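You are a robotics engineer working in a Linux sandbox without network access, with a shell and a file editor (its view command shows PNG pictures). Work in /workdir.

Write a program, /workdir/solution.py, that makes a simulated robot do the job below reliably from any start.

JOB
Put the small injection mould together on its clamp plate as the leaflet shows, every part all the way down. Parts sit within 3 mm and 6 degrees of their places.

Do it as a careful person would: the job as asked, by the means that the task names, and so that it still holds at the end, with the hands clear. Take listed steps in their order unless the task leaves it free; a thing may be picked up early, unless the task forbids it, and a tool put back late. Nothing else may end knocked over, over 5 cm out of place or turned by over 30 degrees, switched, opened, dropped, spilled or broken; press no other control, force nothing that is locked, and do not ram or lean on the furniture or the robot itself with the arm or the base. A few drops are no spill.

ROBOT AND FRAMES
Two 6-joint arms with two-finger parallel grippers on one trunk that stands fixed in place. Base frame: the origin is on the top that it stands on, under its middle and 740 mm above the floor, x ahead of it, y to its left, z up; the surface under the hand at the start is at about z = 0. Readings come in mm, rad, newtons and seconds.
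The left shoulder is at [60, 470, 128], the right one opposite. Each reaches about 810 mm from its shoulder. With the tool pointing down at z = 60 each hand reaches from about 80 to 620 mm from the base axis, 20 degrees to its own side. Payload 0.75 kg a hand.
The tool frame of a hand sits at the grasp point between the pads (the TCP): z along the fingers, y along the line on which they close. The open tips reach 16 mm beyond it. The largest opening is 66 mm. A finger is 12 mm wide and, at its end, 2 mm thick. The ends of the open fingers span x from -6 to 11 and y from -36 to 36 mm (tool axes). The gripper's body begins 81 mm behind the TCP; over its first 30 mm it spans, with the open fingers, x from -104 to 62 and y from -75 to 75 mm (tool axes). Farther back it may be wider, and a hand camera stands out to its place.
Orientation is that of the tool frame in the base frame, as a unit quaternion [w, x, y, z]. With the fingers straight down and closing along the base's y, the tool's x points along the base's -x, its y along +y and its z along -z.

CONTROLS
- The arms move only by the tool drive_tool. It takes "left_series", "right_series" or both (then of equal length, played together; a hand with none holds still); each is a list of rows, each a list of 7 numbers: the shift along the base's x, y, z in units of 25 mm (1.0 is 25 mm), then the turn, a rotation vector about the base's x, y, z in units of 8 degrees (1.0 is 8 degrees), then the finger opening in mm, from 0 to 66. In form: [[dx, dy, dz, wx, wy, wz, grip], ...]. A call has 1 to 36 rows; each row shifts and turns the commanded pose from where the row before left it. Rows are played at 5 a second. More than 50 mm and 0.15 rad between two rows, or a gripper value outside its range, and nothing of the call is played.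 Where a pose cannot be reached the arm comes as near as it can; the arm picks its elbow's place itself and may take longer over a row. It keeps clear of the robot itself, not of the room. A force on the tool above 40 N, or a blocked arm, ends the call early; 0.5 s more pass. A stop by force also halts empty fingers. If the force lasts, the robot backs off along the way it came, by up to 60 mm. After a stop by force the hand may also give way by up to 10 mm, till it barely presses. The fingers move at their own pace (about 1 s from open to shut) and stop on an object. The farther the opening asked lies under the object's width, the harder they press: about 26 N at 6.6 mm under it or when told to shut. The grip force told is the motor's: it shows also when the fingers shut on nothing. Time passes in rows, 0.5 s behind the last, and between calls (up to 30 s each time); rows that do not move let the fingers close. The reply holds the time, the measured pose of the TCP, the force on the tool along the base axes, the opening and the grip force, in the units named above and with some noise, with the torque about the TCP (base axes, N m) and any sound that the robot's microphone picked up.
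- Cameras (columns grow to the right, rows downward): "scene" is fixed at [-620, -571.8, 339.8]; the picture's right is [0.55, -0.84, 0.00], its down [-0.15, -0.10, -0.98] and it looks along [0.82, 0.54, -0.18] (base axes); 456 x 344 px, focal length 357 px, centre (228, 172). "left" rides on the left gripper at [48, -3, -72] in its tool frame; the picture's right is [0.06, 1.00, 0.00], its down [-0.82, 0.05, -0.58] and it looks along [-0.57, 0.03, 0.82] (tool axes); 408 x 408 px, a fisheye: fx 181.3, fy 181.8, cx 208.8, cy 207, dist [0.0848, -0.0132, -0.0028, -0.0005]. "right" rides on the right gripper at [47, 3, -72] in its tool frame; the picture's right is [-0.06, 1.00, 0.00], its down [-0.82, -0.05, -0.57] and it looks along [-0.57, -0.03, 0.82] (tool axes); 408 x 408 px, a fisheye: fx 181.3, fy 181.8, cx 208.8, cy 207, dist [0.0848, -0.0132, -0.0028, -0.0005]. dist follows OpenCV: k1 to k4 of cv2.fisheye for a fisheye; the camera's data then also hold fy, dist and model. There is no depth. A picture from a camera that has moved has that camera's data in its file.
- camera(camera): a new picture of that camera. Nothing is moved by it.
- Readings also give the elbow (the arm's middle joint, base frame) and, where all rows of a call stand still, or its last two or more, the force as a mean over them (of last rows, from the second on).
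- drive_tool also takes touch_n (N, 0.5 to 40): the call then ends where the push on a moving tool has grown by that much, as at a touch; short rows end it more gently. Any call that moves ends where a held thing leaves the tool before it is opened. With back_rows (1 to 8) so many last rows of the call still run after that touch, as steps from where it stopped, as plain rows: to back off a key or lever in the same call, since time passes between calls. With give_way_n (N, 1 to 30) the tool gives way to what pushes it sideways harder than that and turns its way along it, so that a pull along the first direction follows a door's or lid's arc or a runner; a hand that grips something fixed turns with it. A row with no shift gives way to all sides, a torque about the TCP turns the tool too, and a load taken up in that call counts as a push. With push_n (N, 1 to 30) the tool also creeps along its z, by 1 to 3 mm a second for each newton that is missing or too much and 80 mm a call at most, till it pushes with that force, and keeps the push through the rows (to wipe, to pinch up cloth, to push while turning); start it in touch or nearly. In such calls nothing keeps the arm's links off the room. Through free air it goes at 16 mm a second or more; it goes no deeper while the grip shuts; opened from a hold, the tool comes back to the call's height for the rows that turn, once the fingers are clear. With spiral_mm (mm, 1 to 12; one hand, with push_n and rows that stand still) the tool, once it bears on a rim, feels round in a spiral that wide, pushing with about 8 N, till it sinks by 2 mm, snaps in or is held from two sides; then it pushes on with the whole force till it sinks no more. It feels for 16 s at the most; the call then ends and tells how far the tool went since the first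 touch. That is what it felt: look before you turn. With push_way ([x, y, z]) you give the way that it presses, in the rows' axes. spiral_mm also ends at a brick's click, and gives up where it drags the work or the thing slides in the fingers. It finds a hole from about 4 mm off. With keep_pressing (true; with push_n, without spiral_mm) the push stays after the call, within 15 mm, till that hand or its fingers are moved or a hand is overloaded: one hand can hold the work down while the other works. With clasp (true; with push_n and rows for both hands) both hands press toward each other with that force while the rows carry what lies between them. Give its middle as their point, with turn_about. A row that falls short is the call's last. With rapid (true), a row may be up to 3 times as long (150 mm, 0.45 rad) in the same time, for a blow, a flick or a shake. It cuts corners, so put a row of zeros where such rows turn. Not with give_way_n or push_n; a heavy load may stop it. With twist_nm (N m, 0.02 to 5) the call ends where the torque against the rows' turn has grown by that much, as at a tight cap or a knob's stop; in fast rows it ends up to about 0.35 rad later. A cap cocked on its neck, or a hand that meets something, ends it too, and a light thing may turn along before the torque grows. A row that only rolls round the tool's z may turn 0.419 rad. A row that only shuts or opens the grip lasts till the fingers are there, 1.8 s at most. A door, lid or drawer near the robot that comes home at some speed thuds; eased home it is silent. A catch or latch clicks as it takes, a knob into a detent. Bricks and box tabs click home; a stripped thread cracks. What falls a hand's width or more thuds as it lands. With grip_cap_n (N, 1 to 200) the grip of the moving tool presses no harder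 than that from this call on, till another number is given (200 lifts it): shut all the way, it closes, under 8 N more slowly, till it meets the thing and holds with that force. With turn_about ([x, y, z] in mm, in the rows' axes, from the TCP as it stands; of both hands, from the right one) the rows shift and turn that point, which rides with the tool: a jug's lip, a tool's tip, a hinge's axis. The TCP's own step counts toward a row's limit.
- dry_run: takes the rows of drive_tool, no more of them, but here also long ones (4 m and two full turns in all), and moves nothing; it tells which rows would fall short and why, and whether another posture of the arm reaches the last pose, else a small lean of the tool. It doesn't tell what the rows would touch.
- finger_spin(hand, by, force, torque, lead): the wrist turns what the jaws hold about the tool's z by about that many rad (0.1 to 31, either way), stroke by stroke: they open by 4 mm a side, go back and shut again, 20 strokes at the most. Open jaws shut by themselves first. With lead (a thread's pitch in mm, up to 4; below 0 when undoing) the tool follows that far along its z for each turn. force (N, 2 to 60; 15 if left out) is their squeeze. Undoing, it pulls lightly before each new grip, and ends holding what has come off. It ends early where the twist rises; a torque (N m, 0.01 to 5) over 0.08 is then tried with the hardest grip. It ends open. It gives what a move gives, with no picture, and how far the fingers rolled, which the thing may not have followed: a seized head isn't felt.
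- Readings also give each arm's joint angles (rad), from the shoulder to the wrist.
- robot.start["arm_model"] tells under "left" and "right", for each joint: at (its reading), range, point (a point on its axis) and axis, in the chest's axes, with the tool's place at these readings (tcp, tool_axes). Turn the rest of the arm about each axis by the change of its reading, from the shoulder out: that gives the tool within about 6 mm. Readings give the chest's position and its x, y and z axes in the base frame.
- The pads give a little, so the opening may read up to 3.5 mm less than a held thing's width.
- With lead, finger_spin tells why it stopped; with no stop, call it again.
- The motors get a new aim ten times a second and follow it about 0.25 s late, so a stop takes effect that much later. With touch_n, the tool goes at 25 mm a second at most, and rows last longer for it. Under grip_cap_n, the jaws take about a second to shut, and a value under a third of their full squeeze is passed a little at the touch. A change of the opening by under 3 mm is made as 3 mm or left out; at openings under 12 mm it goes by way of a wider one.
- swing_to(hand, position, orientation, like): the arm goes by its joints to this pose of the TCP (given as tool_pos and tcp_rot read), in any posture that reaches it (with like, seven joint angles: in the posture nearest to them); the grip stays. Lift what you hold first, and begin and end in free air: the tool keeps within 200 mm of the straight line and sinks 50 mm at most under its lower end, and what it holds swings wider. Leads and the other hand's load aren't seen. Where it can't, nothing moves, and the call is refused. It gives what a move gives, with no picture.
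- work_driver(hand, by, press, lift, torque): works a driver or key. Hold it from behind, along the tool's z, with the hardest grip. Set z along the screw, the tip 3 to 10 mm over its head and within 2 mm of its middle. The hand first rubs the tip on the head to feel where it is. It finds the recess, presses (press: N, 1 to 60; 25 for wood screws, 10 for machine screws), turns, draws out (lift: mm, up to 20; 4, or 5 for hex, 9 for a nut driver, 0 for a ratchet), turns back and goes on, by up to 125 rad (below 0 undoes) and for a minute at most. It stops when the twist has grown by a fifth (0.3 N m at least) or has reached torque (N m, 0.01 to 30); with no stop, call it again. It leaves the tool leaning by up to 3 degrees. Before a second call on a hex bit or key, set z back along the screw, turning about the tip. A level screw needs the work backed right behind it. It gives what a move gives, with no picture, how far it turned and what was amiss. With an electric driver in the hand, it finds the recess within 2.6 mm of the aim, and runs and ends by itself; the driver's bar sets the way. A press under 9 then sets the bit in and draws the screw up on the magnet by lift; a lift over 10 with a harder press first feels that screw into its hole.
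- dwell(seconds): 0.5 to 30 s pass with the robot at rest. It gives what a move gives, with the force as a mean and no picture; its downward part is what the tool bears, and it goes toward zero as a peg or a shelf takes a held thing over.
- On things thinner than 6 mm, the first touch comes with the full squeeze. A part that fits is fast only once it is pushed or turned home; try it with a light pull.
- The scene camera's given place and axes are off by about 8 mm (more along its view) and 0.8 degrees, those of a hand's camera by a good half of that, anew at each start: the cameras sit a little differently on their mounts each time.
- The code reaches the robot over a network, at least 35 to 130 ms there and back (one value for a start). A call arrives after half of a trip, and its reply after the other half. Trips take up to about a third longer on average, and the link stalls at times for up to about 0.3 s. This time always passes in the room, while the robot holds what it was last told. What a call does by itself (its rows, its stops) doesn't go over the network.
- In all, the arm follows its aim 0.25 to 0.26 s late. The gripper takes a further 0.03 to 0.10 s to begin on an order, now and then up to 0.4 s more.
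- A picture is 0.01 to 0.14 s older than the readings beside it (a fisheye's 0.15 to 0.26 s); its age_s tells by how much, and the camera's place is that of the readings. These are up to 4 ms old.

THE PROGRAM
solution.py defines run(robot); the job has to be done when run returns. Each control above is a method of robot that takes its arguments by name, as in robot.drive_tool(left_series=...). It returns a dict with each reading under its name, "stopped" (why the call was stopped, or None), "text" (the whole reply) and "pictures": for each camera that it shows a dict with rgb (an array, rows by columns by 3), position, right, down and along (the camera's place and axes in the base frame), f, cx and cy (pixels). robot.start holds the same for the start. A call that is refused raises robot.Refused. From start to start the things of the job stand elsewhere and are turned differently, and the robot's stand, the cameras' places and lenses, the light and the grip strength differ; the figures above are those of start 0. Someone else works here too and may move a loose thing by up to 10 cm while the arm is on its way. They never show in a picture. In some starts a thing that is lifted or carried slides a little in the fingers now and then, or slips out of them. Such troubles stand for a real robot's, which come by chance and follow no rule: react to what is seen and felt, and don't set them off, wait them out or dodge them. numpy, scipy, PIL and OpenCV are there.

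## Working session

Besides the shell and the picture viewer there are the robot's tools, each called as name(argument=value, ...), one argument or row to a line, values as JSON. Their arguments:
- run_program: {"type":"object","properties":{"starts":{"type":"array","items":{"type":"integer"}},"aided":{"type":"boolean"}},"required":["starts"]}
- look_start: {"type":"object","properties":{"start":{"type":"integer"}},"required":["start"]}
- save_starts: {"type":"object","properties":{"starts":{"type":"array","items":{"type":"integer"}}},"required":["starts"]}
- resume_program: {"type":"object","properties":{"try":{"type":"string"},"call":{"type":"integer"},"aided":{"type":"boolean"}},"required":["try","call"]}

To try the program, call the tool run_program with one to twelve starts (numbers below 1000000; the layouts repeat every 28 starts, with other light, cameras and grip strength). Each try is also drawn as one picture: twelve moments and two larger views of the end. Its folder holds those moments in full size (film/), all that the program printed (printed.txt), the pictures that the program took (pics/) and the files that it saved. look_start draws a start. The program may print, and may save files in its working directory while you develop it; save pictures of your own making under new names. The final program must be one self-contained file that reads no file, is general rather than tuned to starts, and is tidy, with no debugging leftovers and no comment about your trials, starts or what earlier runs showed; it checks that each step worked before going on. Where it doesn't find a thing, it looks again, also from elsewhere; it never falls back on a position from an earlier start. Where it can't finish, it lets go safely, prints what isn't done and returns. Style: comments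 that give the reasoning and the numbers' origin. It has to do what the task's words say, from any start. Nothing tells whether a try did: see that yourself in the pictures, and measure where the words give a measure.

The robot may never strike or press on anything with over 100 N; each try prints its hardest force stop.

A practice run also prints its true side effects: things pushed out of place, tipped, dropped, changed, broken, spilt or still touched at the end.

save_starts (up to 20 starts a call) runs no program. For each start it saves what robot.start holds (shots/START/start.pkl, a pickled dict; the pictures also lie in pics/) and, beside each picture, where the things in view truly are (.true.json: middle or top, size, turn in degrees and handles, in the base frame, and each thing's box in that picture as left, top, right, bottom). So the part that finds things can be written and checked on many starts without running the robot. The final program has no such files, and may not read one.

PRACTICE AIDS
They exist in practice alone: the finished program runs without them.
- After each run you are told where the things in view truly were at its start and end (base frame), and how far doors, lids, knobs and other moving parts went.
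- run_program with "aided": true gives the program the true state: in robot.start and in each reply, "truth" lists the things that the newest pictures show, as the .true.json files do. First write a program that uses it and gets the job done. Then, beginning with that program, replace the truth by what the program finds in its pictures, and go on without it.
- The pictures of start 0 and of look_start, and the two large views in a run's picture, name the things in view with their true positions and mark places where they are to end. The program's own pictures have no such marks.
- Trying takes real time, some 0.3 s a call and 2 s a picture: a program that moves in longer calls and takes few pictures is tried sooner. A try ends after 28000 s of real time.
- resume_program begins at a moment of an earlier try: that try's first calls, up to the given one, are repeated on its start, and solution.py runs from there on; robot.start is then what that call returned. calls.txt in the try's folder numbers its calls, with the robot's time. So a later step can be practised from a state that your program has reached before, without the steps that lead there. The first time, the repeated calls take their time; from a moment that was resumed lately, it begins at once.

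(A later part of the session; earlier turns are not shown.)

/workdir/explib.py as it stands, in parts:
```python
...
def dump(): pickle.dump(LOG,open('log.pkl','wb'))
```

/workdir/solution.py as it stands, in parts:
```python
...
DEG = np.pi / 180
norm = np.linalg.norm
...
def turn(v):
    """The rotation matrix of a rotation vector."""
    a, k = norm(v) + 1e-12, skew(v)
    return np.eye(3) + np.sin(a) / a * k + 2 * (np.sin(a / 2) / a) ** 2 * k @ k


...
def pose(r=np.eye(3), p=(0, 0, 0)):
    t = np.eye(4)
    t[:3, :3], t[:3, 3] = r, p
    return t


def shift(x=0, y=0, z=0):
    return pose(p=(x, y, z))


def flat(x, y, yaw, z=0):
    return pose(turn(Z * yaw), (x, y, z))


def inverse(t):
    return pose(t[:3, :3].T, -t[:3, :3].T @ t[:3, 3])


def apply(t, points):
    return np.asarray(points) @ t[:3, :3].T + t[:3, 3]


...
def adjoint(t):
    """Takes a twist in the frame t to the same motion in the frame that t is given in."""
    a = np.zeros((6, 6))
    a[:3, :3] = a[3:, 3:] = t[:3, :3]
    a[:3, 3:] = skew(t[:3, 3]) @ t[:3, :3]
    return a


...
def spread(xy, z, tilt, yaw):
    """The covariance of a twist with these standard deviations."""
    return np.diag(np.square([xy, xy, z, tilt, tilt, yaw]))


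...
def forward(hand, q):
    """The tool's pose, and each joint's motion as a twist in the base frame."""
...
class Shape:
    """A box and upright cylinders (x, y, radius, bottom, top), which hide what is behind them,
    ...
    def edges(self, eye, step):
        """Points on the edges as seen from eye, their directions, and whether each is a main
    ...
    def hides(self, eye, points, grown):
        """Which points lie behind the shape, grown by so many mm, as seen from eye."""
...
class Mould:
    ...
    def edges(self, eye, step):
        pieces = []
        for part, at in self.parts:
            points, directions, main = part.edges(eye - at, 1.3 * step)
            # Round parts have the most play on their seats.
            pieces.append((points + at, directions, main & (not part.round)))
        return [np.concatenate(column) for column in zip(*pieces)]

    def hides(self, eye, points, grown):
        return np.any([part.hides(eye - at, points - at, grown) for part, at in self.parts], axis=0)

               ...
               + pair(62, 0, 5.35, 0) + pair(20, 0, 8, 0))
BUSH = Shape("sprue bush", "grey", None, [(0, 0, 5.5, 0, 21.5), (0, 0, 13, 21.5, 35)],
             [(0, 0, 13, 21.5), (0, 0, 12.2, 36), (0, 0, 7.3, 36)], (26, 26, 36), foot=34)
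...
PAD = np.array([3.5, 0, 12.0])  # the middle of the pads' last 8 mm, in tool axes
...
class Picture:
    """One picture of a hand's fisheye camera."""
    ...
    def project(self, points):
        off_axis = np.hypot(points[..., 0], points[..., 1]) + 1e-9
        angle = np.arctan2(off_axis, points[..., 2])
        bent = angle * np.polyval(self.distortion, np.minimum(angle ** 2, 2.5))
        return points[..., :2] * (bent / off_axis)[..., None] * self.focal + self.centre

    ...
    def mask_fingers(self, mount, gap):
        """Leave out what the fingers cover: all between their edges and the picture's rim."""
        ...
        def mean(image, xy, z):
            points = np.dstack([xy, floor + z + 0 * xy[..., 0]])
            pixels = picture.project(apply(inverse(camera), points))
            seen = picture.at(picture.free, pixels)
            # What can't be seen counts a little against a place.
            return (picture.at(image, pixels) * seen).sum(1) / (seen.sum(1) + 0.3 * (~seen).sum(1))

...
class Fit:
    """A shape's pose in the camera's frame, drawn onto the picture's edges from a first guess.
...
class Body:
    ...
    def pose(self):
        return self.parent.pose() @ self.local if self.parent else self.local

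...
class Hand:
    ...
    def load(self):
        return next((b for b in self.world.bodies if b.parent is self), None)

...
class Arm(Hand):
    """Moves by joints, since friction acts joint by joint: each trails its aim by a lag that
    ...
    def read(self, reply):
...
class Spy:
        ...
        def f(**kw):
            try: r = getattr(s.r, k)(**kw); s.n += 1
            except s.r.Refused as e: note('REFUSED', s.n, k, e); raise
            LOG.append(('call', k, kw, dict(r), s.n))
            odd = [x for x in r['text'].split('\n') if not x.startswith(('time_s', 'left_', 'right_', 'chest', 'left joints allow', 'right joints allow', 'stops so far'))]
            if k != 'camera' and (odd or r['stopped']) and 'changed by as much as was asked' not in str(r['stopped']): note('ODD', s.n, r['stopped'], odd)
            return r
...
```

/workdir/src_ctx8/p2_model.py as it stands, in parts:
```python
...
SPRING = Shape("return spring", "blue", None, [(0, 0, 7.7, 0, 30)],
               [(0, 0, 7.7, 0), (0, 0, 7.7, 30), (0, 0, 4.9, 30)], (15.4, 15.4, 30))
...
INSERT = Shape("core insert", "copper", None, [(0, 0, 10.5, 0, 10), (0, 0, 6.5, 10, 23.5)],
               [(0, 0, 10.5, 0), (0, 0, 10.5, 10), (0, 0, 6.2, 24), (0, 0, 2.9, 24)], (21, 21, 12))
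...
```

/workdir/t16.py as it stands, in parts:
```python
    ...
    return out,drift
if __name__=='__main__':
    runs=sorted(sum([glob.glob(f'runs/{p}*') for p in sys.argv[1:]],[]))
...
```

View /workdir/v/a.png

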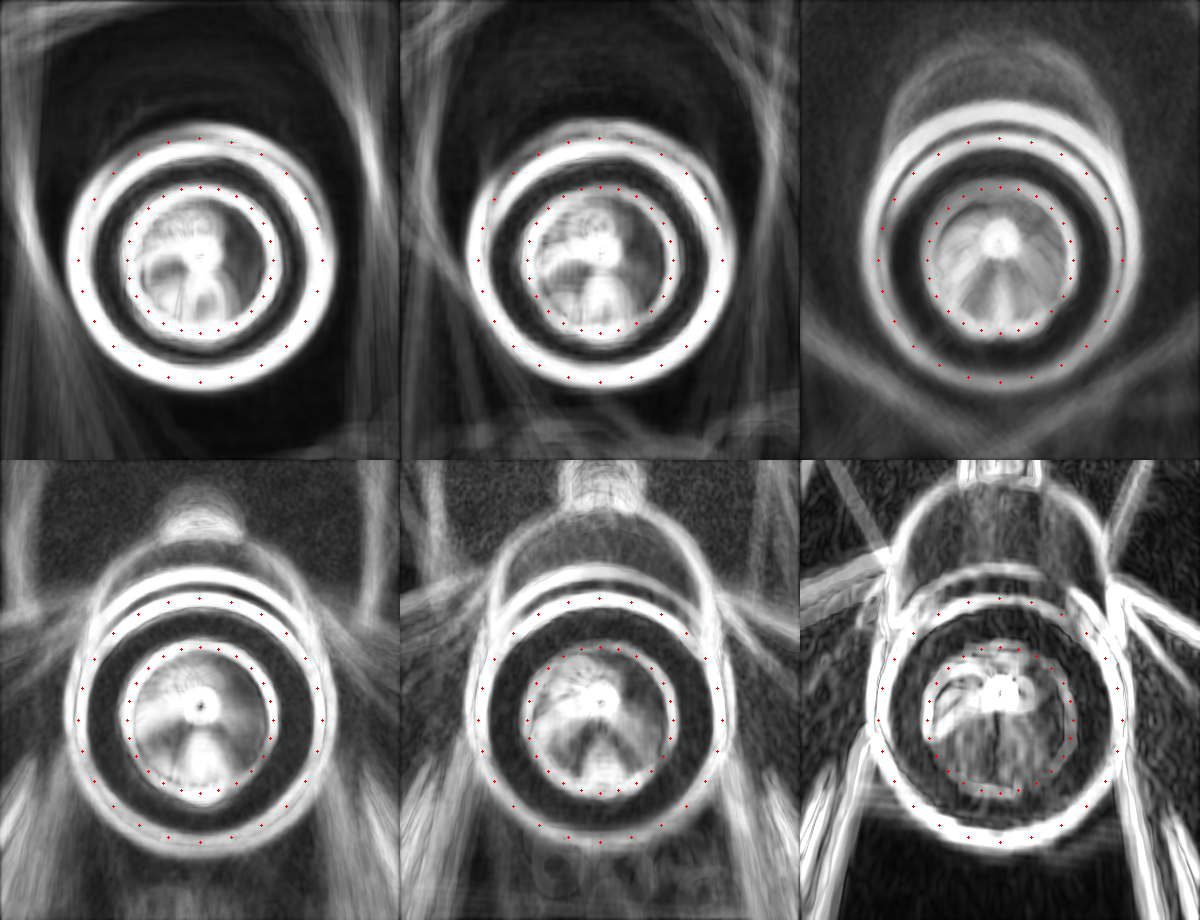

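```bash
cd /workdir && cat > t20.py <<'E'
import pickle,numpy as np,cv2,sys
import solution as S
np.set_printoptions(precision=2,suppress=True,linewidth=160)
D=pickle.load(open('/tmp/bush.pkl','rb'))
# mean radial profile of the gradient, by sector, in the top plane
for K,pitches in ((1,(0,)),(1,(8,16)),(5,(0,8,16)),(2,(0,)),(4,(0,)),(4,(8,)),(4,(16,))):
    prof=[];E=[]
    r=np.arange(5,26,.05)
    for d in D:
        if d['k']!=K or d['pitch'] not in pitches or not d['seen']: continue
        P=S.Picture(d['pic']);rel=S.inverse(d['cam'])@d['bush'];eye=S.inverse(rel)[:3,3]
        rel=rel@S.flat(0,0,np.arctan2(eye[1],eye[0]));E.append((np.hypot(*eye[:2]),eye[2]-36));row=[]
        for a0 in 0,90,-90,180:
            a=np.radians(a0+np.linspace(-10,10,9))[:,None]
            px=P.project(S.apply(rel,np.dstack([r*np.cos(a),r*np.sin(a),0*r*a+36]))).astype(np.float32)
            im=cv2.remap(P.rgb,px[...,0],px[...,1],cv2.INTER_LANCZOS4).mean(0)
            g=np.linalg.norm(np.gradient(cv2.GaussianBlur(im,(1,0),sigmaX=1e-3,sigmaY=2),axis=0),axis=1);row.append(g/g.max())
        prof.append(row)
    m=np.mean(prof,0);print(K,pitches,len(prof),'eye',np.mean(E,0))
    for name,g in zip(('near','left','right','far'),m):
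        pk=[i for i in range(4,len(r)-4) if g[i]==g[i-4:i+5].max() and g[i]>.16]
        print('   ',name,*['%.2f(%.2f)'%(r[i],g[i]) for i in pk])
E
python3 t20.py
```

```text
1 (0,) 21 eye [ 44.03 122.76]
    near 6.80(0.56) 11.25(0.85) 13.10(0.51)
    left 7.30(0.79) 11.90(0.79) 17.00(0.26) 18.05(0.22) 19.30(0.28)
    right 5.30(0.31) 6.85(0.76) 12.60(0.81) 16.35(0.35) 17.75(0.23)
    far 7.15(0.84) 12.00(0.89) 22.40(0.22)
1 (8, 16) 13 eye [ 60.71 115.65]
    near 5.25(0.26) 7.00(0.24) 11.40(0.90) 13.50(0.32)
    left 7.20(0.65) 11.95(0.81) 16.05(0.27) 19.15(0.17)
    right 5.25(0.27) 7.05(0.85) 12.65(0.83) 17.70(0.23)
    far 5.20(0.21) 7.20(0.96) 11.95(0.81)
5 (0, 8, 16) 33 eye [ 85.26 105.13]
    near 5.20(0.18) 7.25(0.42) 12.15(0.65) 14.70(0.78)
    left 5.80(0.37) 7.10(0.82) 11.65(0.48) 13.05(0.56)
    right 5.60(0.55) 7.10(0.65) 11.85(0.42) 12.95(0.40)
    far 5.35(0.37) 7.20(0.53) 12.20(0.61) 18.45(0.39) 19.30(0.38) 20.00(0.38) 20.70(0.36)
2 (0,) 21 eye [48.18 76.37]
    near 7.50(0.30) 12.10(0.89) 14.35(0.43) 18.35(0.50)
    left 7.25(0.87) 11.95(0.73) 13.00(0.44)
    right 5.30(0.28) 6.10(0.30) 7.20(0.86) 11.95(0.29) 12.95(0.18)
    far 5.40(0.34) 7.30(0.93) 12.15(0.38)
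4 (0,) 21 eye [49.25 76.12]
    near 5.20(0.17) 7.50(0.40) 12.20(0.96) 14.45(0.80) 18.60(0.19) 19.80(0.18)
    left 7.25(0.94) 12.00(0.64) 13.10(0.36)
    right 6.30(0.32) 7.25(0.93) 12.00(0.37) 13.05(0.19)
    far 5.30(0.30) 7.40(0.94) 12.05(0.20)
4 (8,) 10 eye [60.8  70.16]
    near 5.30(0.18) 12.25(0.97) 14.80(0.75) 21.45(0.29) 23.90(0.16)
    left 5.25(0.18) 7.20(0.80) 11.95(0.85) 13.10(0.29)
    right 5.25(0.29) 6.00(0.26) 7.35(0.76) 11.90(0.73) 12.95(0.19)
    far 5.85(0.65) 6.95(0.55) 7.30(0.56) 12.15(0.53) 14.55(0.17) 18.40(0.17) 21.35(0.20) 22.75(0.24)
4 (16,) 3 eye [74.08 62.28]
    near 6.30(0.60) 7.55(0.54) 12.20(0.80) 15.15(0.62) 23.95(0.50) 24.90(0.24)
    left 6.10(0.18) 6.95(0.41) 11.90(0.80) 13.00(0.20)
    right 5.25(0.50) 6.15(0.40) 7.25(0.99) 8.70(0.17) 11.70(0.44) 12.85(0.34) 13.55(0.16)
    far 7.30(0.17) 12.15(0.99)
```

```bash
cd /workdir && cat > t21.py <<'E'
"""collect the held round parts' pictures"""
import sys,glob,pickle,re,numpy as np
import solution as S
out=[]
for run in sorted(sum([glob.glob(f'runs/{p}*/log.pkl') for p in sys.argv[1:]],[])):
    L=pickle.load(open(run,'rb'));part=None;st=None;grp=0;cur=[]
    for e in L:
        if e[0]=='call' and e[1]=='camera': pic=e[3]['pictures']
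        if e[0]=='state': st=e
        if e[0]!='note': continue
        w=e[1].split();v=[float(x) for x in re.findall(r'-?\d+\.?\d*',e[1])]
        if w[0]=='PLAN': part=' '.join(w[1:3]);pitch=v[1];k=0;grp+=1;cur=[];up='posture -1' in e[1]
        if w[0]=='engaged':
            for d in cur: d.setdefault('e',v[0])
        if w[0]=='held' and up and part in ('return spring','core insert','sprue bush'):
            _,n,name,cam,mount,gap,bodies,err,kk=st
            b=min([x for x in bodies if x[0]==part],key=lambda x:np.linalg.norm((mount@S.inverse(cam)@x[1])[:3,3]))
            d=dict(run=run[5:-8],n=n,k=k,grp=grp,part=part,pitch=pitch,name=name,cam=cam,mount=mount,gap=gap,pose=b[1],seen=b[3],rot=np.array(v[3:6]),pic=pic[name]);k+=1
            out.append(d);cur.append(d)
pickle.dump(out,open('/tmp/held.pkl','wb'));print(len(out))
E
python3 t21.py 032 034 036 && cat > t22.py <<'E'
import pickle,numpy as np,cv2,sys
import solution as S
from solution import *
D=pickle.load(open('/tmp/held.pkl','rb'))
def refit(d,shape,sig=(3,.5,3,.01,.08,.01)):
    P=Picture(d['pic']);P.mask_fingers(d['mount'],d['gap'])
    local=d['mount']@inverse(d['cam'])@d['pose']
    a=adjoint(inverse(local)@shift(*PAD));cov=a@np.diag(np.square(sig))@a.T
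    rel=inverse(d['mount'])@local
    f=Fit(P,shape,rel,rel,4*cov+spread(.1,.1,.002,.002),[],[3.5,2.5,2,2])
    new=d['mount']@f.pose
    R0=turn(-d['rot']*DEG)@local[:3,:3]
    ax0,ax=R0[:,2],new[:3,2]
    t=np.cross(ax0,ax)/DEG
    return np.r_[t[1],(new-local)[:3,3],f.support,f.matched,f.seen]
def report(part,shape,label='',ks=(0,1,2,3)):
    for p in (0,),(8,),(16,24):
        a=np.array([refit(d,shape) for d in D if d['part']==part and d['pitch'] in p and d['k'] in ks and d['seen']])
        if len(a): print(label,p,len(a),'tilt,dx,dy,dz,sup,match,n',a.mean(0),'sd',a.std(0)[:4])
if __name__=='__main__':
    report('sprue bush',BUSH,'old')
    for rt,zc,zb,rc in ((12,34,22,7.25),(11.9,34,22,7.2),(11.8,34,22,7.2)):
        B=Shape("b","grey",None,[(0,0,5.5,0,zb),(0,0,13,zb,zc),(0,0,rt,zc,36)],[(0,0,13,zb),(0,0,13,zc),(0,0,rt,36),(0,0,rc,36)],(26,26,36),foot=35)
        report('sprue bush',B,str((rt,zc,zb,rc)))
E
OMP_NUM_THREADS=1 python3 t22.py
```

```text
688
old (0,) 64 tilt,dx,dy,dz,sup,match,n [ 3.03  0.25  0.05  0.13  0.88  0.89 78.88] sd [0.62 0.26 0.14 0.28]
old (8,) 30 tilt,dx,dy,dz,sup,match,n [ 2.23  0.19 -0.    0.06  0.81  0.86 80.27] sd [0.83 0.26 0.09 0.25]
old (16, 24) 9 tilt,dx,dy,dz,sup,match,n [ 2.74  0.33  0.02 -0.08  0.77  0.88 87.11] sd [0.59 0.18 0.18 0.18]
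(12, 34, 22, 7.25) (0,) 64 tilt,dx,dy,dz,sup,match,n [ 2.6   0.51  0.07 -0.73  0.88  0.89 92.59] sd [0.56 0.22 0.17 0.29]
(12, 34, 22, 7.25) (8,) 30 tilt,dx,dy,dz,sup,match,n [ 1.74  0.47  0.01 -0.81  0.81  0.87 93.47] sd [0.82 0.27 0.12 0.27]
(12, 34, 22, 7.25) (16, 24) 9 tilt,dx,dy,dz,sup,match,n [  2.4    0.73   0.13  -0.98   0.78   0.89 100.44] sd [0.43 0.08 0.27 0.14]
(11.9, 34, 22, 7.2) (0,) 64 tilt,dx,dy,dz,sup,match,n [ 2.08  0.4   0.07 -1.06  0.88  0.9  96.23] sd [0.56 0.23 0.18 0.3 ]
(11.9, 34, 22, 7.2) (8,) 30 tilt,dx,dy,dz,sup,match,n [ 1.33  0.36  0.02 -1.    0.82  0.86 94.93] sd [0.79 0.27 0.12 0.25]
(11.9, 34, 22, 7.2) (16, 24) 9 tilt,dx,dy,dz,sup,match,n [  2.1    0.64   0.12  -1.08   0.77   0.89 100.89] sd [0.45 0.08 0.27 0.12]
(11.8, 34, 22, 7.2) (0,) 64 tilt,dx,dy,dz,sup,match,n [  1.69   0.29   0.07  -1.28   0.88   0.9  100.22] sd [0.58 0.24 0.18 0.3 ]
(11.8, 34, 22, 7.2) (8,) 30 tilt,dx,dy,dz,sup,match,n [ 0.99  0.25  0.03 -1.14  0.81  0.87 95.93] sd [0.78 0.27 0.14 0.24]
(11.8, 34, 22, 7.2) (16, 24) 9 tilt,dx,dy,dz,sup,match,n [  1.83   0.54   0.12  -1.16   0.77   0.89 100.44] sd [0.45 0.07 0.28 0.12]
```

```bash
cd /workdir && python3 - <<'E'
import glob,pickle
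for run in sorted(glob.glob('runs/*/log.pkl')):
    if run[5:8] in ('032','034','036'): continue
    L=pickle.load(open(run,'rb'))
    c=[e for e in L if e[0]=='call' and e[1]=='camera' and e[3].get('truth')]
    b=[(e[4],t) for e in c for t in e[3]['truth'] if t['name']=='sprue bush' and t['centre'][2]>110]
    if c: print(run[5:-8],len(c),[(n,t['centre'],t.get('tilt')) for n,t in b][:3])
    if b: last=b[0][1]
print(last)
E
```

```text
Traceback (most recent call last):
  File "<stdin>", line 5, in <module>
KeyError: 0
```

```bash
cd /workdir && python3 - <<'E'
import glob,pickle
last=None
for run in sorted(glob.glob('runs/*/log.pkl')):
    if run[5:8] in ('032','034','036'): continue
    L=pickle.load(open(run,'rb'))
    try: c=[e for e in L if e[0]=='call' and e[1]=='camera' and e[3].get('truth')]
    except Exception: continue
    b=[(e[4],t) for e in c for t in e[3]['truth'] if t['name']=='sprue bush' and t['centre'][2]>110]
    if c: print(run[5:-8],len(c),[(n,t['centre'],t.get('tilt')) for n,t in b][:3])
    if b: last=b[0][1]
print(last)
E
```

```text
010_start2 25 []
013_start12 8 []
013_start2 41 []
013_start3 7 []
013_start6 41 []
018_start12 75 [(335, [259.0, 289.0, 153.0], 2), (337, [150.0, -26.0, 147.0], 2), (340, [154.0, -23.0, 131.0], 3)]
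024_start100 34 []
024_start102 33 []
024_start107 32 []
024_start110 32 []
025_start102 31 []
027_start200 85 [(315, [301.0, 237.0, 152.0], 3), (317, [170.0, 9.0, 150.0], 3), (321, [167.0, 9.0, 129.0], 4)]
027_start207 91 [(307, [188.0, 163.0, 152.0], 1), (309, [123.0, -53.0, 146.0], 2), (312, [125.0, -52.0, 132.0], 4)]
028_start200 129 []
028_start208 114 []
028_start209 172 []
028_start210 161 []
028_start211 183 []
028_start212 165 [(508, [-35.0, -155.0, 153.0], 180)]
029_start199 47 []
029_start200 39 []
029_start205 12 []
030_start197 20 []
030_start199 16 []
030_start205 42 []
033_start240 17 []
{'name': 'sprue bush', 'centre': [-35.0, -155.0, 153.0], 'size': [26.0, 26.0, 36.0], 'yaw': -140.0, 'tilt': 180, 'foot_top_z': [135.0, 170.0]}
```

```bash
cd /workdir && cat > t23.py <<'E'
import sys,glob,pickle,re,numpy as np,collections
from solution import *
R=collections.defaultdict(list)
for run in sorted(glob.glob('runs/*/log.pkl')):
    if not '018'<=run[5:8]<='030': continue
    L=pickle.load(open(run,'rb'));part=None
    for e in L:
        if e[0]=='call' and e[1]=='camera': tr=e[3].get('truth')
        if e[0]=='state': st=e
        if e[0]!='note': continue
        w=e[1].split();v=[float(x) for x in re.findall(r'-?\d+\.?\d*',e[1])]
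        if w[0]=='PLAN': part=' '.join(w[1:3]);up='posture -1' in e[1] or 'posture' not in e[1]
        if w[0]=='held' and part and tr and up:
            _,n,name,cam,mount,gap,bodies,*_=st
            b=min([x for x in bodies if x[0]==part and x[1] is not None],key=lambda x:norm((mount@inverse(cam)@x[1])[:3,3]))
            ts=[t for t in tr if t['name']==part]
            if not ts or not b[3]: continue
            h=ts[0]['size'][2];c=apply(b[1],Z*h/2);t=min(ts,key=lambda t:norm(t['centre']-c))
            if norm(t['centre']-c)>25 or t.get('tilt',0)>10: continue
            tool=cam@inverse(mount);ax=b[1][:3,2]
            R[part].append([t.get('tilt',0),v[4]]+[np.degrees(np.arccos((turn(-k*v[4]*DEG*tool[:3,1])@ax)[2])) for k in (0,.5,1,1.5)])
for k,a in R.items():
    a=np.array(a);print(k,len(a),'rot',a[:,1].mean().round(2),a[:,1].std().round(2),'rms err keeping 1,.5,0,-.5 of it',np.sqrt(((a[:,2:]-a[:,:1])**2).mean(0)),'mean',(a[:,2:]-a[:,:1]).mean(0))
print(np.array(R['sprue bush']))
E
python3 t23.py
```

```text
Traceback (most recent call last):
  File "/workdir/t23.py", line 15, in <module>
    b=min([x for x in bodies if x[0]==part and x[1] is not None],key=lambda x:norm((mount@inverse(cam)@x[1])[:3,3]))
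ValueError: min() iterable argument is empty
```

```bash
cd /workdir && sed -i "s/^            b=min(\[x for x in bodies if x\[0\]==part and x\[1\] is not None\],key=\(.*\))$/            b=min([x for x in bodies if x[0]==part and x[1] is not None],key=\1,default=None)\n            if b is None: continue/" t23.py && python3 t23.py
```

```text
return spring 72 rot -1.87 1.27 rms err keeping 1,.5,0,-.5 of it [1.96 1.57 0.89 1.08] mean [-0.74 -0.87 -0.43  0.29]
spacer block 48 rot 0.17 0.44 rms err keeping 1,.5,0,-.5 of it [0.35 0.37 0.44 0.53] mean [-0.13 -0.15 -0.13 -0.08]
core plate 26 rot -0.13 0.17 rms err keeping 1,.5,0,-.5 of it [0.4  0.4  0.43 0.47] mean [-0.03  0.    0.04  0.08]
core insert 76 rot -0.29 1.02 rms err keeping 1,.5,0,-.5 of it [1.07 0.93 0.91 1.12] mean [-0.17 -0.15  0.07  0.43]
cavity plate 23 rot -0.11 0.18 rms err keeping 1,.5,0,-.5 of it [0.39 0.41 0.44 0.49] mean [0.02 0.05 0.1  0.15]
sprue bush 9 rot 2.29 0.44 rms err keeping 1,.5,0,-.5 of it [2.07 1.4  0.86 1.06] mean [-1.26 -0.99 -0.37  0.47]
locating ring 9 rot -0.58 0.24 rms err keeping 1,.5,0,-.5 of it [0.81 0.65 0.45 0.39] mean [-0.22 -0.23 -0.09  0.13]
[[2.   2.22 2.61 1.96 1.81 2.28]
 [2.   2.56 0.55 0.83 2.08 3.36]
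 [3.   2.7  0.66 1.99 3.34 4.69]
 [3.   2.41 2.68 1.6  0.89 1.4 ]
 [3.   2.75 0.47 1.25 2.58 3.94]
 [4.   2.79 1.13 2.52 3.92 5.31]
 [1.   1.47 3.08 2.36 1.66 0.99]
 [2.   1.84 0.41 0.6  1.5  2.42]
 [4.   1.89 1.03 1.97 2.92 3.86]]
```

```bash
cd /workdir && cat > t24.py <<'E'
import pickle,numpy as np,cv2,sys
import solution as S
D=pickle.load(open('/tmp/held.pkl','rb'))
rows=[]
for part,M in ('return spring',S.SPRING),('core insert',S.INSERT):
    sel=[d for d in D if d['k']==2 and d['part']==part]
    sel=[d for d in sel if d['pitch']>=16][:1]+[d for d in sel if d['pitch']==8][1:3]+[d for d in sel if d['pitch']==0][::7][:4]
    tiles=[];s=6
    for d in sel[:6]:
        P=S.Picture(d['pic']);rel=S.inverse(d['cam'])@d['pose'];eye=S.inverse(rel)[:3,3]
        c=P.project(S.apply(rel,np.array([0,0,14.]))).astype(int);x0,y0=c[0]-22,c[1]-35
        im=cv2.resize(np.ascontiguousarray(d['pic']['rgb'][y0:y0+70,x0:x0+44,::-1]),None,fx=s,fy=s,interpolation=cv2.INTER_CUBIC)
        p=M.edges(eye,2.5)[0];p=p[~M.hides(eye,p,-.15)]
        for u in P.project(S.apply(rel,p)): cv2.circle(im,tuple(np.rint((u-(x0,y0)+.5)*s-.5).astype(int)),1,(0,255,0),-1)
        cv2.putText(im,d['run'][9:]+' p%d %.1f'%(d['pitch'],d['rot'][1]),(2,14),0,.5,(0,0,255),1);tiles.append(im)
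    rows.append(np.hstack(tiles))
cv2.imwrite('v/a.png',np.vstack(rows))
E
python3 t24.py
```

```text
(no output)
```

View /workdir/v/a.png

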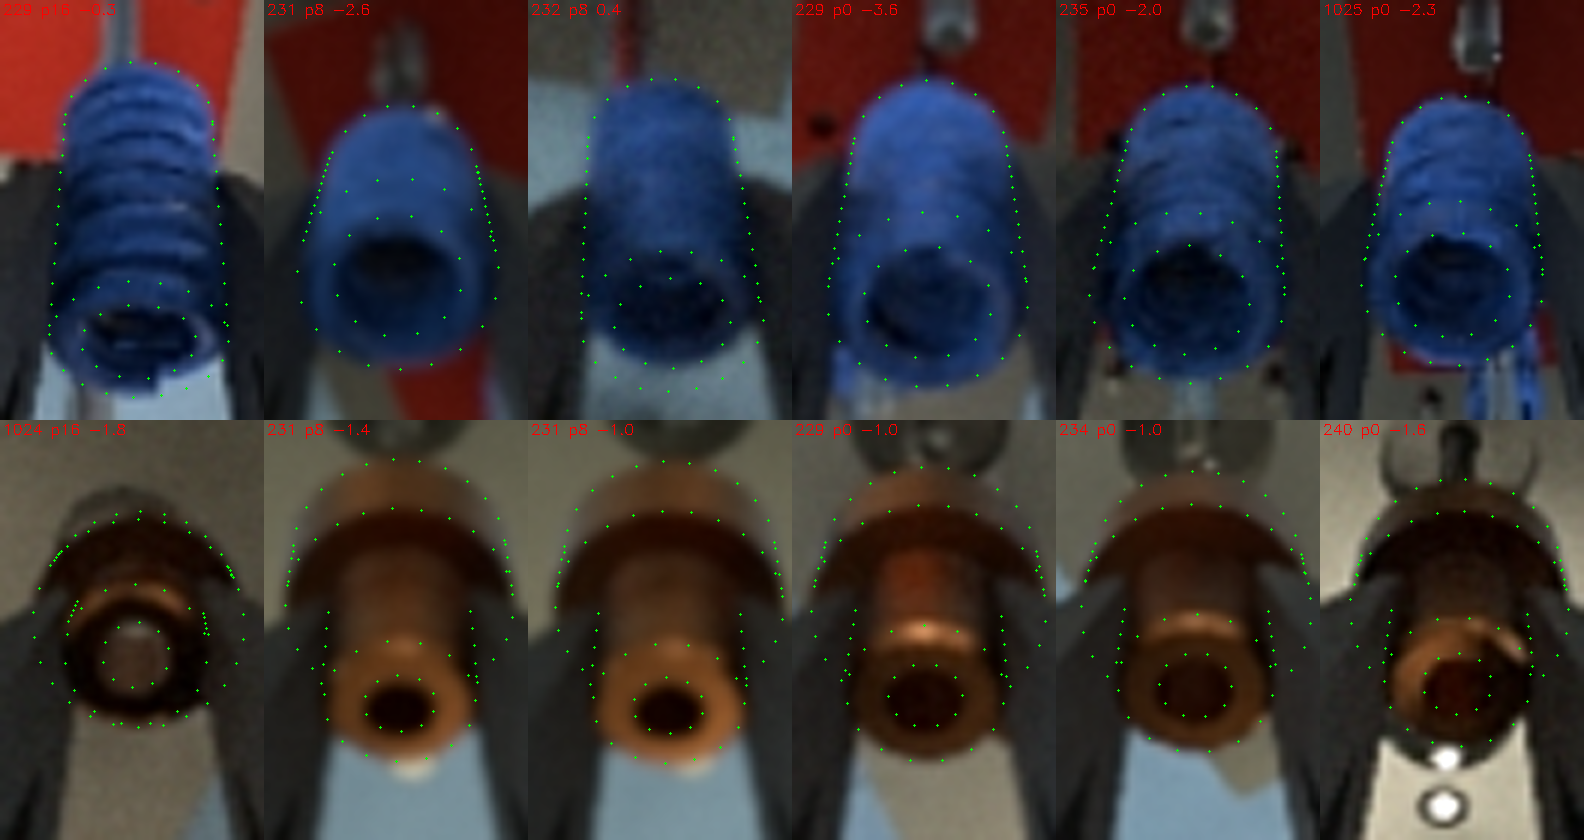

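```bash
cd /workdir && cat > t25.py <<'E'
from t22 import *
for rt,zc,zb,rc,rh in ((11.8,34,22.5,7.2,13),(11.7,34,22.5,7.2,13),(11.7,34,22,7.1,12.8),(11.6,34.3,22,7.1,13),(11.5,34.5,22,7.0,13)):
    B=Shape("b","grey",None,[(0,0,5.5,0,zb),(0,0,rh,zb,zc),(0,0,rt,zc,36)],[(0,0,rh,zb),(0,0,rh,zc),(0,0,rt,36),(0,0,rc,36)],(26,26,36),foot=35)
    report('sprue bush',B,str((rt,zc,zb,rc,rh)),(0,2))
report('return spring',SPRING,'old',(1,3))
for r,lo,hi,ri in (7.7,.5,29.5,4.9),(7.7,1,29,4.9),(7.5,.5,29.5,4.9),(7.7,0,31,4.9),(7.5,0,30,4.9),(7.5,0,30,4.6):
    B=Shape("s","blue",None,[(0,0,r,lo,hi)],[(0,0,r,lo),(0,0,r,hi),(0,0,ri,hi)],(15.4,15.4,30))
    report('return spring',B,str((r,lo,hi,ri)),(1,3))
report('core insert',INSERT,'old',(1,3))
E
OMP_NUM_THREADS=1 python3 t25.py | sed 's/tilt,dx,dy,dz,sup,match,n//'
```

```text
(11.8, 34, 22.5, 7.2, 13) (0,) 42  [ 2.03  0.65  0.07 -1.53  0.89  0.91 99.21] sd [0.64 0.31 0.19 0.26]
(11.8, 34, 22.5, 7.2, 13) (8,) 20  [ 1.43  0.73  0.04 -1.54  0.82  0.87 95.2 ] sd [0.73 0.29 0.18 0.21]
(11.8, 34, 22.5, 7.2, 13) (16, 24) 6  [  2.3    1.2    0.26  -1.91   0.77   0.88 100.67] sd [0.45 0.17 0.26 0.23]
(11.7, 34, 22.5, 7.2, 13) (0,) 42  [  1.59   0.48   0.08  -1.7    0.88   0.9  103.43] sd [0.66 0.34 0.19 0.27]
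(11.7, 34, 22.5, 7.2, 13) (8,) 20  [ 1.04  0.61  0.04 -1.7   0.81  0.87 96.6 ] sd [0.74 0.33 0.19 0.24]
(11.7, 34, 22.5, 7.2, 13) (16, 24) 6  [  2.1    1.2    0.27  -2.08   0.78   0.88 101.17] sd [0.49 0.12 0.28 0.2 ]
(11.7, 34, 22, 7.1, 12.8) (0,) 42  [ 1.72  0.78  0.09 -2.09  0.89  0.91 96.69] sd [0.57 0.25 0.19 0.27]
(11.7, 34, 22, 7.1, 12.8) (8,) 20  [ 0.98  0.73  0.04 -1.95  0.82  0.87 94.4 ] sd [0.74 0.23 0.16 0.22]
(11.7, 34, 22, 7.1, 12.8) (16, 24) 6  [  1.75   1.     0.22  -2.     0.77   0.88 101.17] sd [0.52 0.05 0.25 0.12]
(11.6, 34.3, 22, 7.1, 13) (0,) 42  [  0.73   0.04   0.07  -1.78   0.87   0.9  105.07] sd [0.54 0.22 0.19 0.23]
(11.6, 34.3, 22, 7.1, 13) (8,) 20  [ -0.1   -0.1    0.06  -1.58   0.81   0.88 104.55] sd [0.71 0.22 0.16 0.23]
(11.6, 34.3, 22, 7.1, 13) (16, 24) 6  [  0.94   0.28   0.18  -1.46   0.77   0.88 102.83] sd [0.51 0.11 0.24 0.1 ]
(11.5, 34.5, 22, 7.0, 13) (0,) 42  [  0.19  -0.05   0.07  -2.22   0.87   0.89 104.69] sd [0.5  0.24 0.19 0.22]
(11.5, 34.5, 22, 7.0, 13) (8,) 20  [ -0.41  -0.12   0.08  -1.78   0.8    0.88 105.1 ] sd [0.66 0.19 0.19 0.2 ]
(11.5, 34.5, 22, 7.0, 13) (16, 24) 6  [  0.38   0.08   0.17  -1.59   0.79   0.89 108.33] sd [0.55 0.12 0.22 0.04]
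old (0,) 74  [-2.27  0.09 -0.02 -0.17  0.73  0.83 54.69] sd [1.61 0.38 0.07 1.13]
old (8,) 43  [-2.6   0.07 -0.03 -0.15  0.75  0.84 57.51] sd [1.6  0.31 0.08 0.96]
old (16, 24) 26  [-1.58 -0.38 -0.03  0.87  0.72  0.82 57.35] sd [2.25 0.46 0.13 1.19]
(7.7, 0.5, 29.5, 4.9) (0,) 74  [-1.65  0.44 -0.01 -0.67  0.75  0.84 54.23] sd [1.81 0.42 0.09 1.26]
(7.7, 0.5, 29.5, 4.9) (8,) 43  [-2.09  0.5  -0.02 -0.93  0.76  0.85 57.14] sd [1.79 0.32 0.11 1.02]
(7.7, 0.5, 29.5, 4.9) (16, 24) 26  [-1.13  0.06 -0.02 -0.09  0.72  0.82 56.15] sd [2.73 0.77 0.08 1.28]
(7.7, 1, 29, 4.9) (0,) 74  [-0.86  0.73 -0.01 -0.94  0.75  0.85 53.81] sd [1.88 0.36 0.1  1.06]
(7.7, 1, 29, 4.9) (8,) 43  [-1.32  0.91  0.   -1.61  0.77  0.85 56.86] sd [1.94 0.34 0.15 1.11]
(7.7, 1, 29, 4.9) (16, 24) 26  [-0.5   0.54 -0.03 -0.81  0.7   0.81 55.04] sd [3.06 0.82 0.07 1.48]
(7.5, 0.5, 29.5, 4.9) (0,) 74  [-1.74  1.13 -0.01 -1.98  0.74  0.84 54.38] sd [1.84 0.44 0.11 1.34]
(7.5, 0.5, 29.5, 4.9) (8,) 43  [-2.07  1.14 -0.01 -2.14  0.75  0.84 57.3 ] sd [1.68 0.28 0.12 0.85]
(7.5, 0.5, 29.5, 4.9) (16, 24) 26  [-0.74  0.81 -0.05 -1.17  0.74  0.83 54.69] sd [2.4  0.44 0.11 1.41]
(7.7, 0, 31, 4.9) (0,) 74  [-2.86 -0.12 -0.02  0.42  0.71  0.82 54.72] sd [1.5  0.49 0.09 1.36]
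(7.7, 0, 31, 4.9) (8,) 43  [-3.15 -0.23 -0.05  0.77  0.73  0.83 57.63] sd [1.54 0.49 0.16 1.55]
(7.7, 0, 31, 4.9) (16, 24) 26  [-2.22 -0.39 -0.02  0.93  0.66  0.77 58.27] sd [2.3  0.61 0.12 1.79]
(7.5, 0, 30, 4.9) (0,) 74  [-2.33  0.77 -0.02 -1.48  0.73  0.83 54.96] sd [1.75 0.47 0.1  1.38]
(7.5, 0, 30, 4.9) (8,) 43  [-2.72  0.72 -0.04 -1.42  0.74  0.83 57.81] sd [1.6  0.34 0.1  0.95]
(7.5, 0, 30, 4.9) (16, 24) 26  [-2.03  0.23 -0.05 -0.49  0.71  0.8  56.35] sd [2.11 0.43 0.13 1.26]
(7.5, 0, 30, 4.6) (0,) 74  [-2.82  1.03 -0.01 -2.21  0.73  0.83 55.04] sd [1.53 0.39 0.1  1.11]
(7.5, 0, 30, 4.6) (8,) 43  [-3.21  0.88 -0.03 -1.98  0.74  0.83 58.09] sd [1.54 0.37 0.13 1.11]
(7.5, 0, 30, 4.6) (16, 24) 26  [-2.74  0.41 -0.06 -1.08  0.7   0.79 58.58] sd [2.32 0.68 0.12 1.27]
old (0,) 84  [-0.61 -0.   -0.    0.06  0.75  0.81 53.26] sd [1.15 0.16 0.09 0.64]
old (8,) 54  [-1.35 -0.07  0.    0.19  0.72  0.8  59.46] sd [1.57 0.44 0.1  1.13]
old (16, 24) 6  [-0.94  0.35 -0.01 -0.34  0.73  0.83 48.33] sd [0.88 0.39 0.1  0.72]
```

```bash
cd /workdir && cat > t26.py <<'E'
import glob,re,sys,collections
N=collections.Counter()
for run in sorted(sum([glob.glob(f'runs/{p}*/notes.txt') for p in sys.argv[1:]],[])):
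    out=[];odd=False
    for l in list(open(run))+['PLAN x x 0 0 0']:
        w=l.split();v=[float(x) for x in re.findall(r'-?\d+\.?\d*',l)]
        if not w: continue
        if w[0]=='PLAN':
            if odd: print(run[5:-10],*out)
            out=[w[1]+w[2][:3],w[4][0]+'%d'%v[1]];odd=False;m=0
        if w[0]=='held': h=v
        if w[0]=='miss': out.append('h%.1f,%.1f,%.1f m%.1f'%(h[0],h[2],h[4],v[0]));m+=1;odd|=m>1;N[out[0]]+=1
        if w[0]=='engaged': out.append('e%.1f'%v[0])
        if w[0]=='press' and v[0]==5: out.append('(%d:%.1f)'%(v[1],v[2]));odd|=v[1]>3
        if w[0]=='lowered': out.append('l%.0f'%v[0])
        if w[0]=='pressed': out.append('p%.0f'%v[0])
        if w[0]=='FAILED': out.append('F');odd|=m>0
print(N)
E
python3 t26.py 02 03
```

```text
022_start103 returnspr r16 h5.3,36.0,-1.4 m0.4 e-2.5 e-2.5 h5.2,36.3,-1.6 m0.1 e-3.0 e-3.0 h5.3,36.3,-1.7 m0.6 e-3.2 e-11.6 l-3 p-3
022_start103 spruebus r8 h8.6,43.1,3.7 m0.3 e-3.5 e-3.6 h8.9,43.0,4.3 m0.5 e-3.6 e-3.7 h9.2,42.8,4.8 m0.2 e-3.6 e-5.8 l13 p18 p95 p93 p93 p92 p91 p82
022_start105 returnspr r8 h0.2,33.3,-0.8 m0.4 e-2.1 e-2.2 h0.2,33.4,-0.9 m0.6 e-9.5 l-2 p-2
022_start106 ejectorpin 00 h8.1,20.5,0.1 m0.4 e1.8 e1.8 h8.2,20.5,0.2 m0.1 e-5.9 l0 p0
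022_start107 spruebus l0 h2.9,43.1,3.1 m0.3 e-3.3 e-4.5 h2.9,43.1,3.3 m0.2 e-2.7 e-2.6 h2.9,43.2,3.3 m0.4 e-4.8 l0 p5 p84 p82
022_start108 returnspr l8 h3.6,34.7,-0.4 m0.2 e-1.8 e-2.0 h3.5,34.8,-0.5 m0.3 e-4.4 e-8.9 l-2 p-2
022_start111 spruebus r0 h2.4,44.0,3.8 m0.5 e-3.5 e-3.4 h2.5,44.0,4.0 m0.3 e-5.0 l11 p16 p95 p81
026_start198 coreins l0 h1.2,25.8,-17.0 m0.5 e5.4 (3:0.4) (5:9.2) (5:18.5) e-13.8 l10 p6 F
026_start207 cavitypla l0 h3.0,35.1,2.3 m0.3 e-4.0 (3:1.9) e-5.8 l20 p19 p103 p103 p103 p104 p103 p103 F
028_start209 cavitypla l0 h3.8,21.5,0.2 m0.2 e-9.8 l14 h3.8,20.9,2.2 m0.3 e-9.5 l16 h3.7,20.2,0.3 m0.2 e-3.9 (3:8.9) e-12.7 l14 F
028_start209 cavitypla l0 h3.8,22.2,0.0 m0.4 e-9.9 l15 h3.6,21.8,-0.7 m0.4 e0.7 (3:0.4) (5:10.8) e-10.0 l15 h3.8,21.3,-0.1 m0.3 e0.6 (3:0.0) (5:6.1) e-5.1 l15 F
028_start209 cavitypla l0 h4.6,22.2,0.2 m0.5 e0.2 (3:0.1) (5:11.1) e-10.1 l15 h4.5,21.8,-1.7 m0.3 e-3.2 (3:9.3) e-11.9 l14 h5.0,21.2,-0.9 m1.6 e-8.1 l14 F
028_start209 cavitypla l0 h4.4,22.2,-0.2 m0.9 e0.4 (3:10.9) e-7.5 l16 h4.8,21.3,0.0 m0.2 e0.6 (3:0.2) (5:9.4) e-6.6 l15 h5.2,20.5,0.5 m0.1 e0.7 (3:9.1) e-8.1 l15 F
028_start209 cavitypla l0 h2.6,21.1,0.1 m0.5 e0.1 (3:0.1) (5:7.9) e-7.7 l14 h2.9,20.7,1.1 m0.4 e-3.3 (3:8.2) e-11.4 l14 h3.1,20.1,1.7 m2.3 e0.1 (3:10.7) e-10.2 l14 F
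028_start209 cavitypla l0 h3.6,26.3,0.6 m0.4 e-1.9 (3:10.3) e-12.2 l14 h3.9,25.7,1.2 m0.2 e0.9 (3:0.1) (5:9.3) e-8.3 l15 h3.6,25.1,0.3 m0.4 e0.6 (3:-0.0) (5:12.2) e-12.0 l15 F
028_start209 cavitypla l0 h6.2,22.1,-0.1 m0.4 e0.6 (3:0.1) (5:0.1) (7:8.6) e-7.3 l15 h6.1,21.7,-1.1 m0.3 e0.3 (3:0.0) (5:9.9) e-9.4 l14 h6.5,20.9,0.1 m0.2 e0.2 (3:0.0) (5:11.7) e-11.7 l14 F
028_start209 cavitypla l0 h4.9,22.4,-0.2 m0.1 e0.3 (3:0.0) (5:8.9) e-8.3 l14 h5.1,21.6,0.5 m0.3 e0.3 (3:7.7) e-7.7 l14 h4.9,21.3,0.1 m0.3 e0.3 (3:-0.1) (5:6.9) e-6.1 l15 F
028_start209 cavitypla l0 h3.8,21.4,0.1 m0.3 e0.6 (3:9.9) e-9.1 l15 h5.0,18.4,-1.7 m0.4 e-0.1 (3:0.1) (5:12.2) e-12.0 l14 h4.8,21.7,-3.1 m0.4 e0.2 (3:0.1) (5:0.6) (7:1.6) (7:3.0) (7:3.8) (7:15.5) e-14.1 l10 F
028_start211 cavitypla r0 h3.1,25.2,0.9 m0.3 e-9.5 l16 h3.6,25.1,2.4 m0.4 e-3.0 (3:8.9) e-10.8 l15 h3.7,24.8,2.9 m0.5 e-6.7 l15 F
028_start211 cavitypla r0 h3.9,22.2,0.2 m0.3 e-9.8 l15 h3.8,21.6,-0.5 m0.3 e-10.2 l15 h3.5,21.2,-1.7 m0.4 e5.0 (3:10.5) e-5.5 l19 F
028_start211 cavitypla r0 h4.1,21.9,0.1 m0.2 e0.5 (3:0.2) (5:9.8) e-9.6 l15 h3.9,21.6,-0.8 m0.4 e0.2 (3:10.2) e-10.0 l14 h3.5,26.9,-2.3 m0.8 e0.2 (3:10.6) e-10.3 l14 F
028_start211 cavitypla r0 h3.2,21.9,0.1 m0.4 e-9.0 l15 h3.3,21.7,0.3 m0.4 e-6.1 l15 h3.4,21.4,0.5 m0.2 e-2.9 (3:7.9) e-10.8 l14 F
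028_start211 cavitypla r0 h4.0,23.0,-0.0 m0.5 e-9.3 l15 h3.9,22.8,-0.7 m0.3 e-9.1 l15 h3.9,22.5,-0.8 m0.5 e-3.0 (3:7.5) e-10.5 l15 F
028_start211 cavitypla r0 h3.5,21.1,0.2 m0.4 e-9.9 l15 h3.5,20.7,-0.5 m0.4 e-2.7 (3:9.7) e-12.1 l14 h3.6,20.3,-0.4 m0.3 e0.2 (3:7.2) e-7.0 l14 F
028_start211 cavitypla r0 h4.8,24.1,-0.5 m0.5 e0.6 (3:0.1) (5:5.5) (5:12.2) e-11.6 l16 h4.7,23.9,-1.6 m0.5 e0.1 (3:0.1) (5:8.3) e-8.2 l14 h4.1,28.8,-3.5 m0.5 e0.3 (3:10.3) e-10.0 l14 F
028_start211 cavitypla r0 h3.4,22.0,-0.1 m0.3 e-7.0 l15 h3.5,21.5,-0.1 m0.8 e-9.6 l15 h3.7,25.8,0.5 m1.5 e-8.4 l15 F
028_start212 coreins r16 h-3.3,29.1,-2.7 m0.1 e-7.9 l10 p9 F
031_start217 ejectorpin 00 h9.8,21.4,-0.2 m0.7 e-3.8 (3:0.1) (5:1.4) (5:1.9) e-5.4 l2 p2
031_start218 coreins l0 h2.3,29.6,-1.1 m0.4 e-7.3 l10 p10 F
032_start231 coreins r8 h6.7,31.1,-1.3 m1.0 e-3.5 (3:8.6) e-12.4 l14 p9 F
034_start225 coreins l8 h-2.5,32.5,-2.3 m0.2 e-4.4 (3:1.4) e-5.8 l18 p7 F
036_start2003 spacerblo l0 h1.4,41.8,0.1 m0.3 e0.7 (3:0.2) (5:10.6) e-9.8 l81 p-0
036_start2004 spruebus r16 h13.1,41.2,3.0 m0.3 e-0.3 (3:0.9) (3:1.4) (5:3.5) (5:5.5) e-5.9 l15 p5 p95 p94 p95 p95 p94 p95 F
Counter({'coreins': 167, 'returnspr': 166, 'spacerblo': 162, 'cavitypla': 129, 'ejectorpin': 82, 'corepla': 81, 'spruebus': 76, 'locatingrin': 70})
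```

```bash
cd /workdir && cat > t27.py <<'E'
"""where the held part's tip is reckoned to be, relative to its seat's axis, along the tool's x and y"""
import sys,glob,pickle,re,numpy as np,collections
from solution import *
R=collections.defaultdict(list)
def tool_of(r,name):
    q=r[name+'_tcp_rot'];return pose(Rotation.from_quat(np.roll(q,-1)).as_matrix(),r[name+'_tool_pos'])
for run in sorted(sum([glob.glob(f'runs/{p}*/log.pkl') for p in sys.argv[1:]],[])):
    L=pickle.load(open(run,'rb'));part=None;row=None
    for e in L:
        if e[0]=='call' and e[1]!='camera': last=e[3]
        if e[0]=='state': st=e
        if e[0]!='note': continue
        w=e[1].split();v=[float(x) for x in re.findall(r'-?\d+\.?\d*',e[1])]
        if w[0]=='PLAN': part=' '.join(w[1:3]);x=v[0];row=None
        def at():
            _,n,name,cam,mount,gap,bodies,err,_=st
            a=Arm.__new__(Arm);a.name=name;a.read(last);tool=forward(name,a.q+err[:6]+err[6:])[0]
            b=min([mount@inverse(cam)@x[1] for x in bodies if x[0]==part],key=lambda t:norm(t[:3,3]))
            m=bodies[0][1];p=(inverse(m)@tool@b)[:3,3]-(x,0,0);z=p[2];p[2]=0;y=(inverse(m)@tool)[:3,1]
            return [p@np.cross(y,-Z),p@y,z]
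        if w[0]=='miss': row=[at()]
        if row and w[0]=='engaged' and len(row)==1: row.append(at())
        if row and w[0]=='press' and v[:2]==[5,3]: sw=at();R[part,'sway'].append(sw)
        if row and w[0]=='press' and v[:2]==[6,6]: wr=at();R[part,'wriggle'].append(wr)
        if row and w[0]=='lowered': row.append(at());R[part,''].append(sum(row,[]));
        if row and w[0]=='lowered' and part=='sprue bush' and run[14:18] in('2004','1032','1024'): print(run,np.array(row).ravel())
for k in sorted(R):
    a=np.array(R[k])
    if len(a)>5: print(k,len(a),np.median(a,0),'sd',a.std(0))
E
python3 t27.py 032 034 036
```

```text
Traceback (most recent call last):
  File "/workdir/t27.py", line 21, in <module>
    if w[0]=='miss': row=[at()]
                          ~~^^
  File "/workdir/t27.py", line 18, in at
    b=min([mount@inverse(cam)@x[1] for x in bodies if x[0]==part],key=lambda t:norm(t[:3,3]))
ValueError: min() iterable argument is empty
```

```bash
cd /workdir && sed -i 's/if x\[0\]==part\]/if x[0].startswith(part)]/' t27.py && python3 t27.py 032 034 036
```

```text
runs/034_start1024/log.pkl [ -0.36   0.13 110.49  -0.52  -0.03  99.51  -4.86   1.08  93.84]
runs/034_start1032/log.pkl [ -0.1    0.46 116.14   0.04  -0.18  99.73  -2.75  -0.4   96.09]
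runs/036_start2004/log.pkl [ -0.53  -0.18 112.48  -0.74   0.86 101.67  -5.32   1.04  95.85]
('cavity plate', '') 34 [ -0.1    0.02 110.9    0.08   0.27  99.09  -0.46   0.15  80.02] sd [0.35 0.33 1.55 0.43 0.46 1.53 0.47 0.55 0.85]
('core insert', '') 72 [ -0.41   0.03 100.86   0.14  -0.14  86.81  -0.39  -0.01  78.53] sd [0.37 0.31 2.04 0.47 0.46 1.98 0.73 0.55 1.67]
('core insert', 'sway') 7 [ 0.85 -0.12 81.99] sd [1.82 0.9  3.48]
('core insert', 'wriggle') 270 [ 1.91  0.07 69.08] sd [1.71 0.87 3.62]
('core plate', '') 36 [ -0.15   0.14 111.47   0.19   0.09  98.7    0.06   0.03  60.95] sd [0.37 0.25 1.09 0.47 0.81 1.72 0.73 0.95 0.77]
('ejector pin', '') 36 [-1.24  0.27 29.82  0.12  0.01 18.25 -0.26  0.11 16.79] sd [0.61 0.42 1.12 0.57 0.29 2.62 1.14 0.37 0.85]
('ejector pin', 'sway') 9 [ 2.2   0.53 17.32] sd [1.25 0.67 1.27]
('locating ring', '') 33 [ -0.05  -0.07 123.39   0.15   0.06 107.43  -0.6   -0.01 101.52] sd [0.31 0.33 1.46 0.36 0.35 2.05 0.54 0.4  0.84]
('return spring', '') 72 [-0.49 -0.05 87.16  0.02 -0.   73.31 -1.4   0.18 28.97] sd [0.4  0.34 2.48 0.51 0.41 2.24 0.99 0.75 1.32]
('return spring', 'sway') 19 [ 2.27  0.19 66.54] sd [1.06 0.51 3.66]
('spacer block', '') 72 [ -0.17  -0.   111.39  -0.37  -0.01  99.19  -1.22   0.1   16.5 ] sd [0.35 0.28 1.39 0.43 0.4  1.72 0.72 0.67 9.46]
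('spacer block', 'wriggle') 7 [ 8.49 -3.65 41.17] sd [ 4.37  2.02 24.4 ]
('sprue bush', '') 34 [ -0.36  -0.05 109.86  -0.26   0.    97.81  -2.55   0.17  89.63] sd [0.32 0.26 1.7  0.55 0.38 1.05 1.32 0.5  5.33]
('sprue bush', 'sway') 25 [ 1.25  0.18 94.61] sd [1.15 0.4  2.07]
('sprue bush', 'wriggle') 104 [-0.83  0.37 84.89] sd [1.54 0.54 3.98]
```

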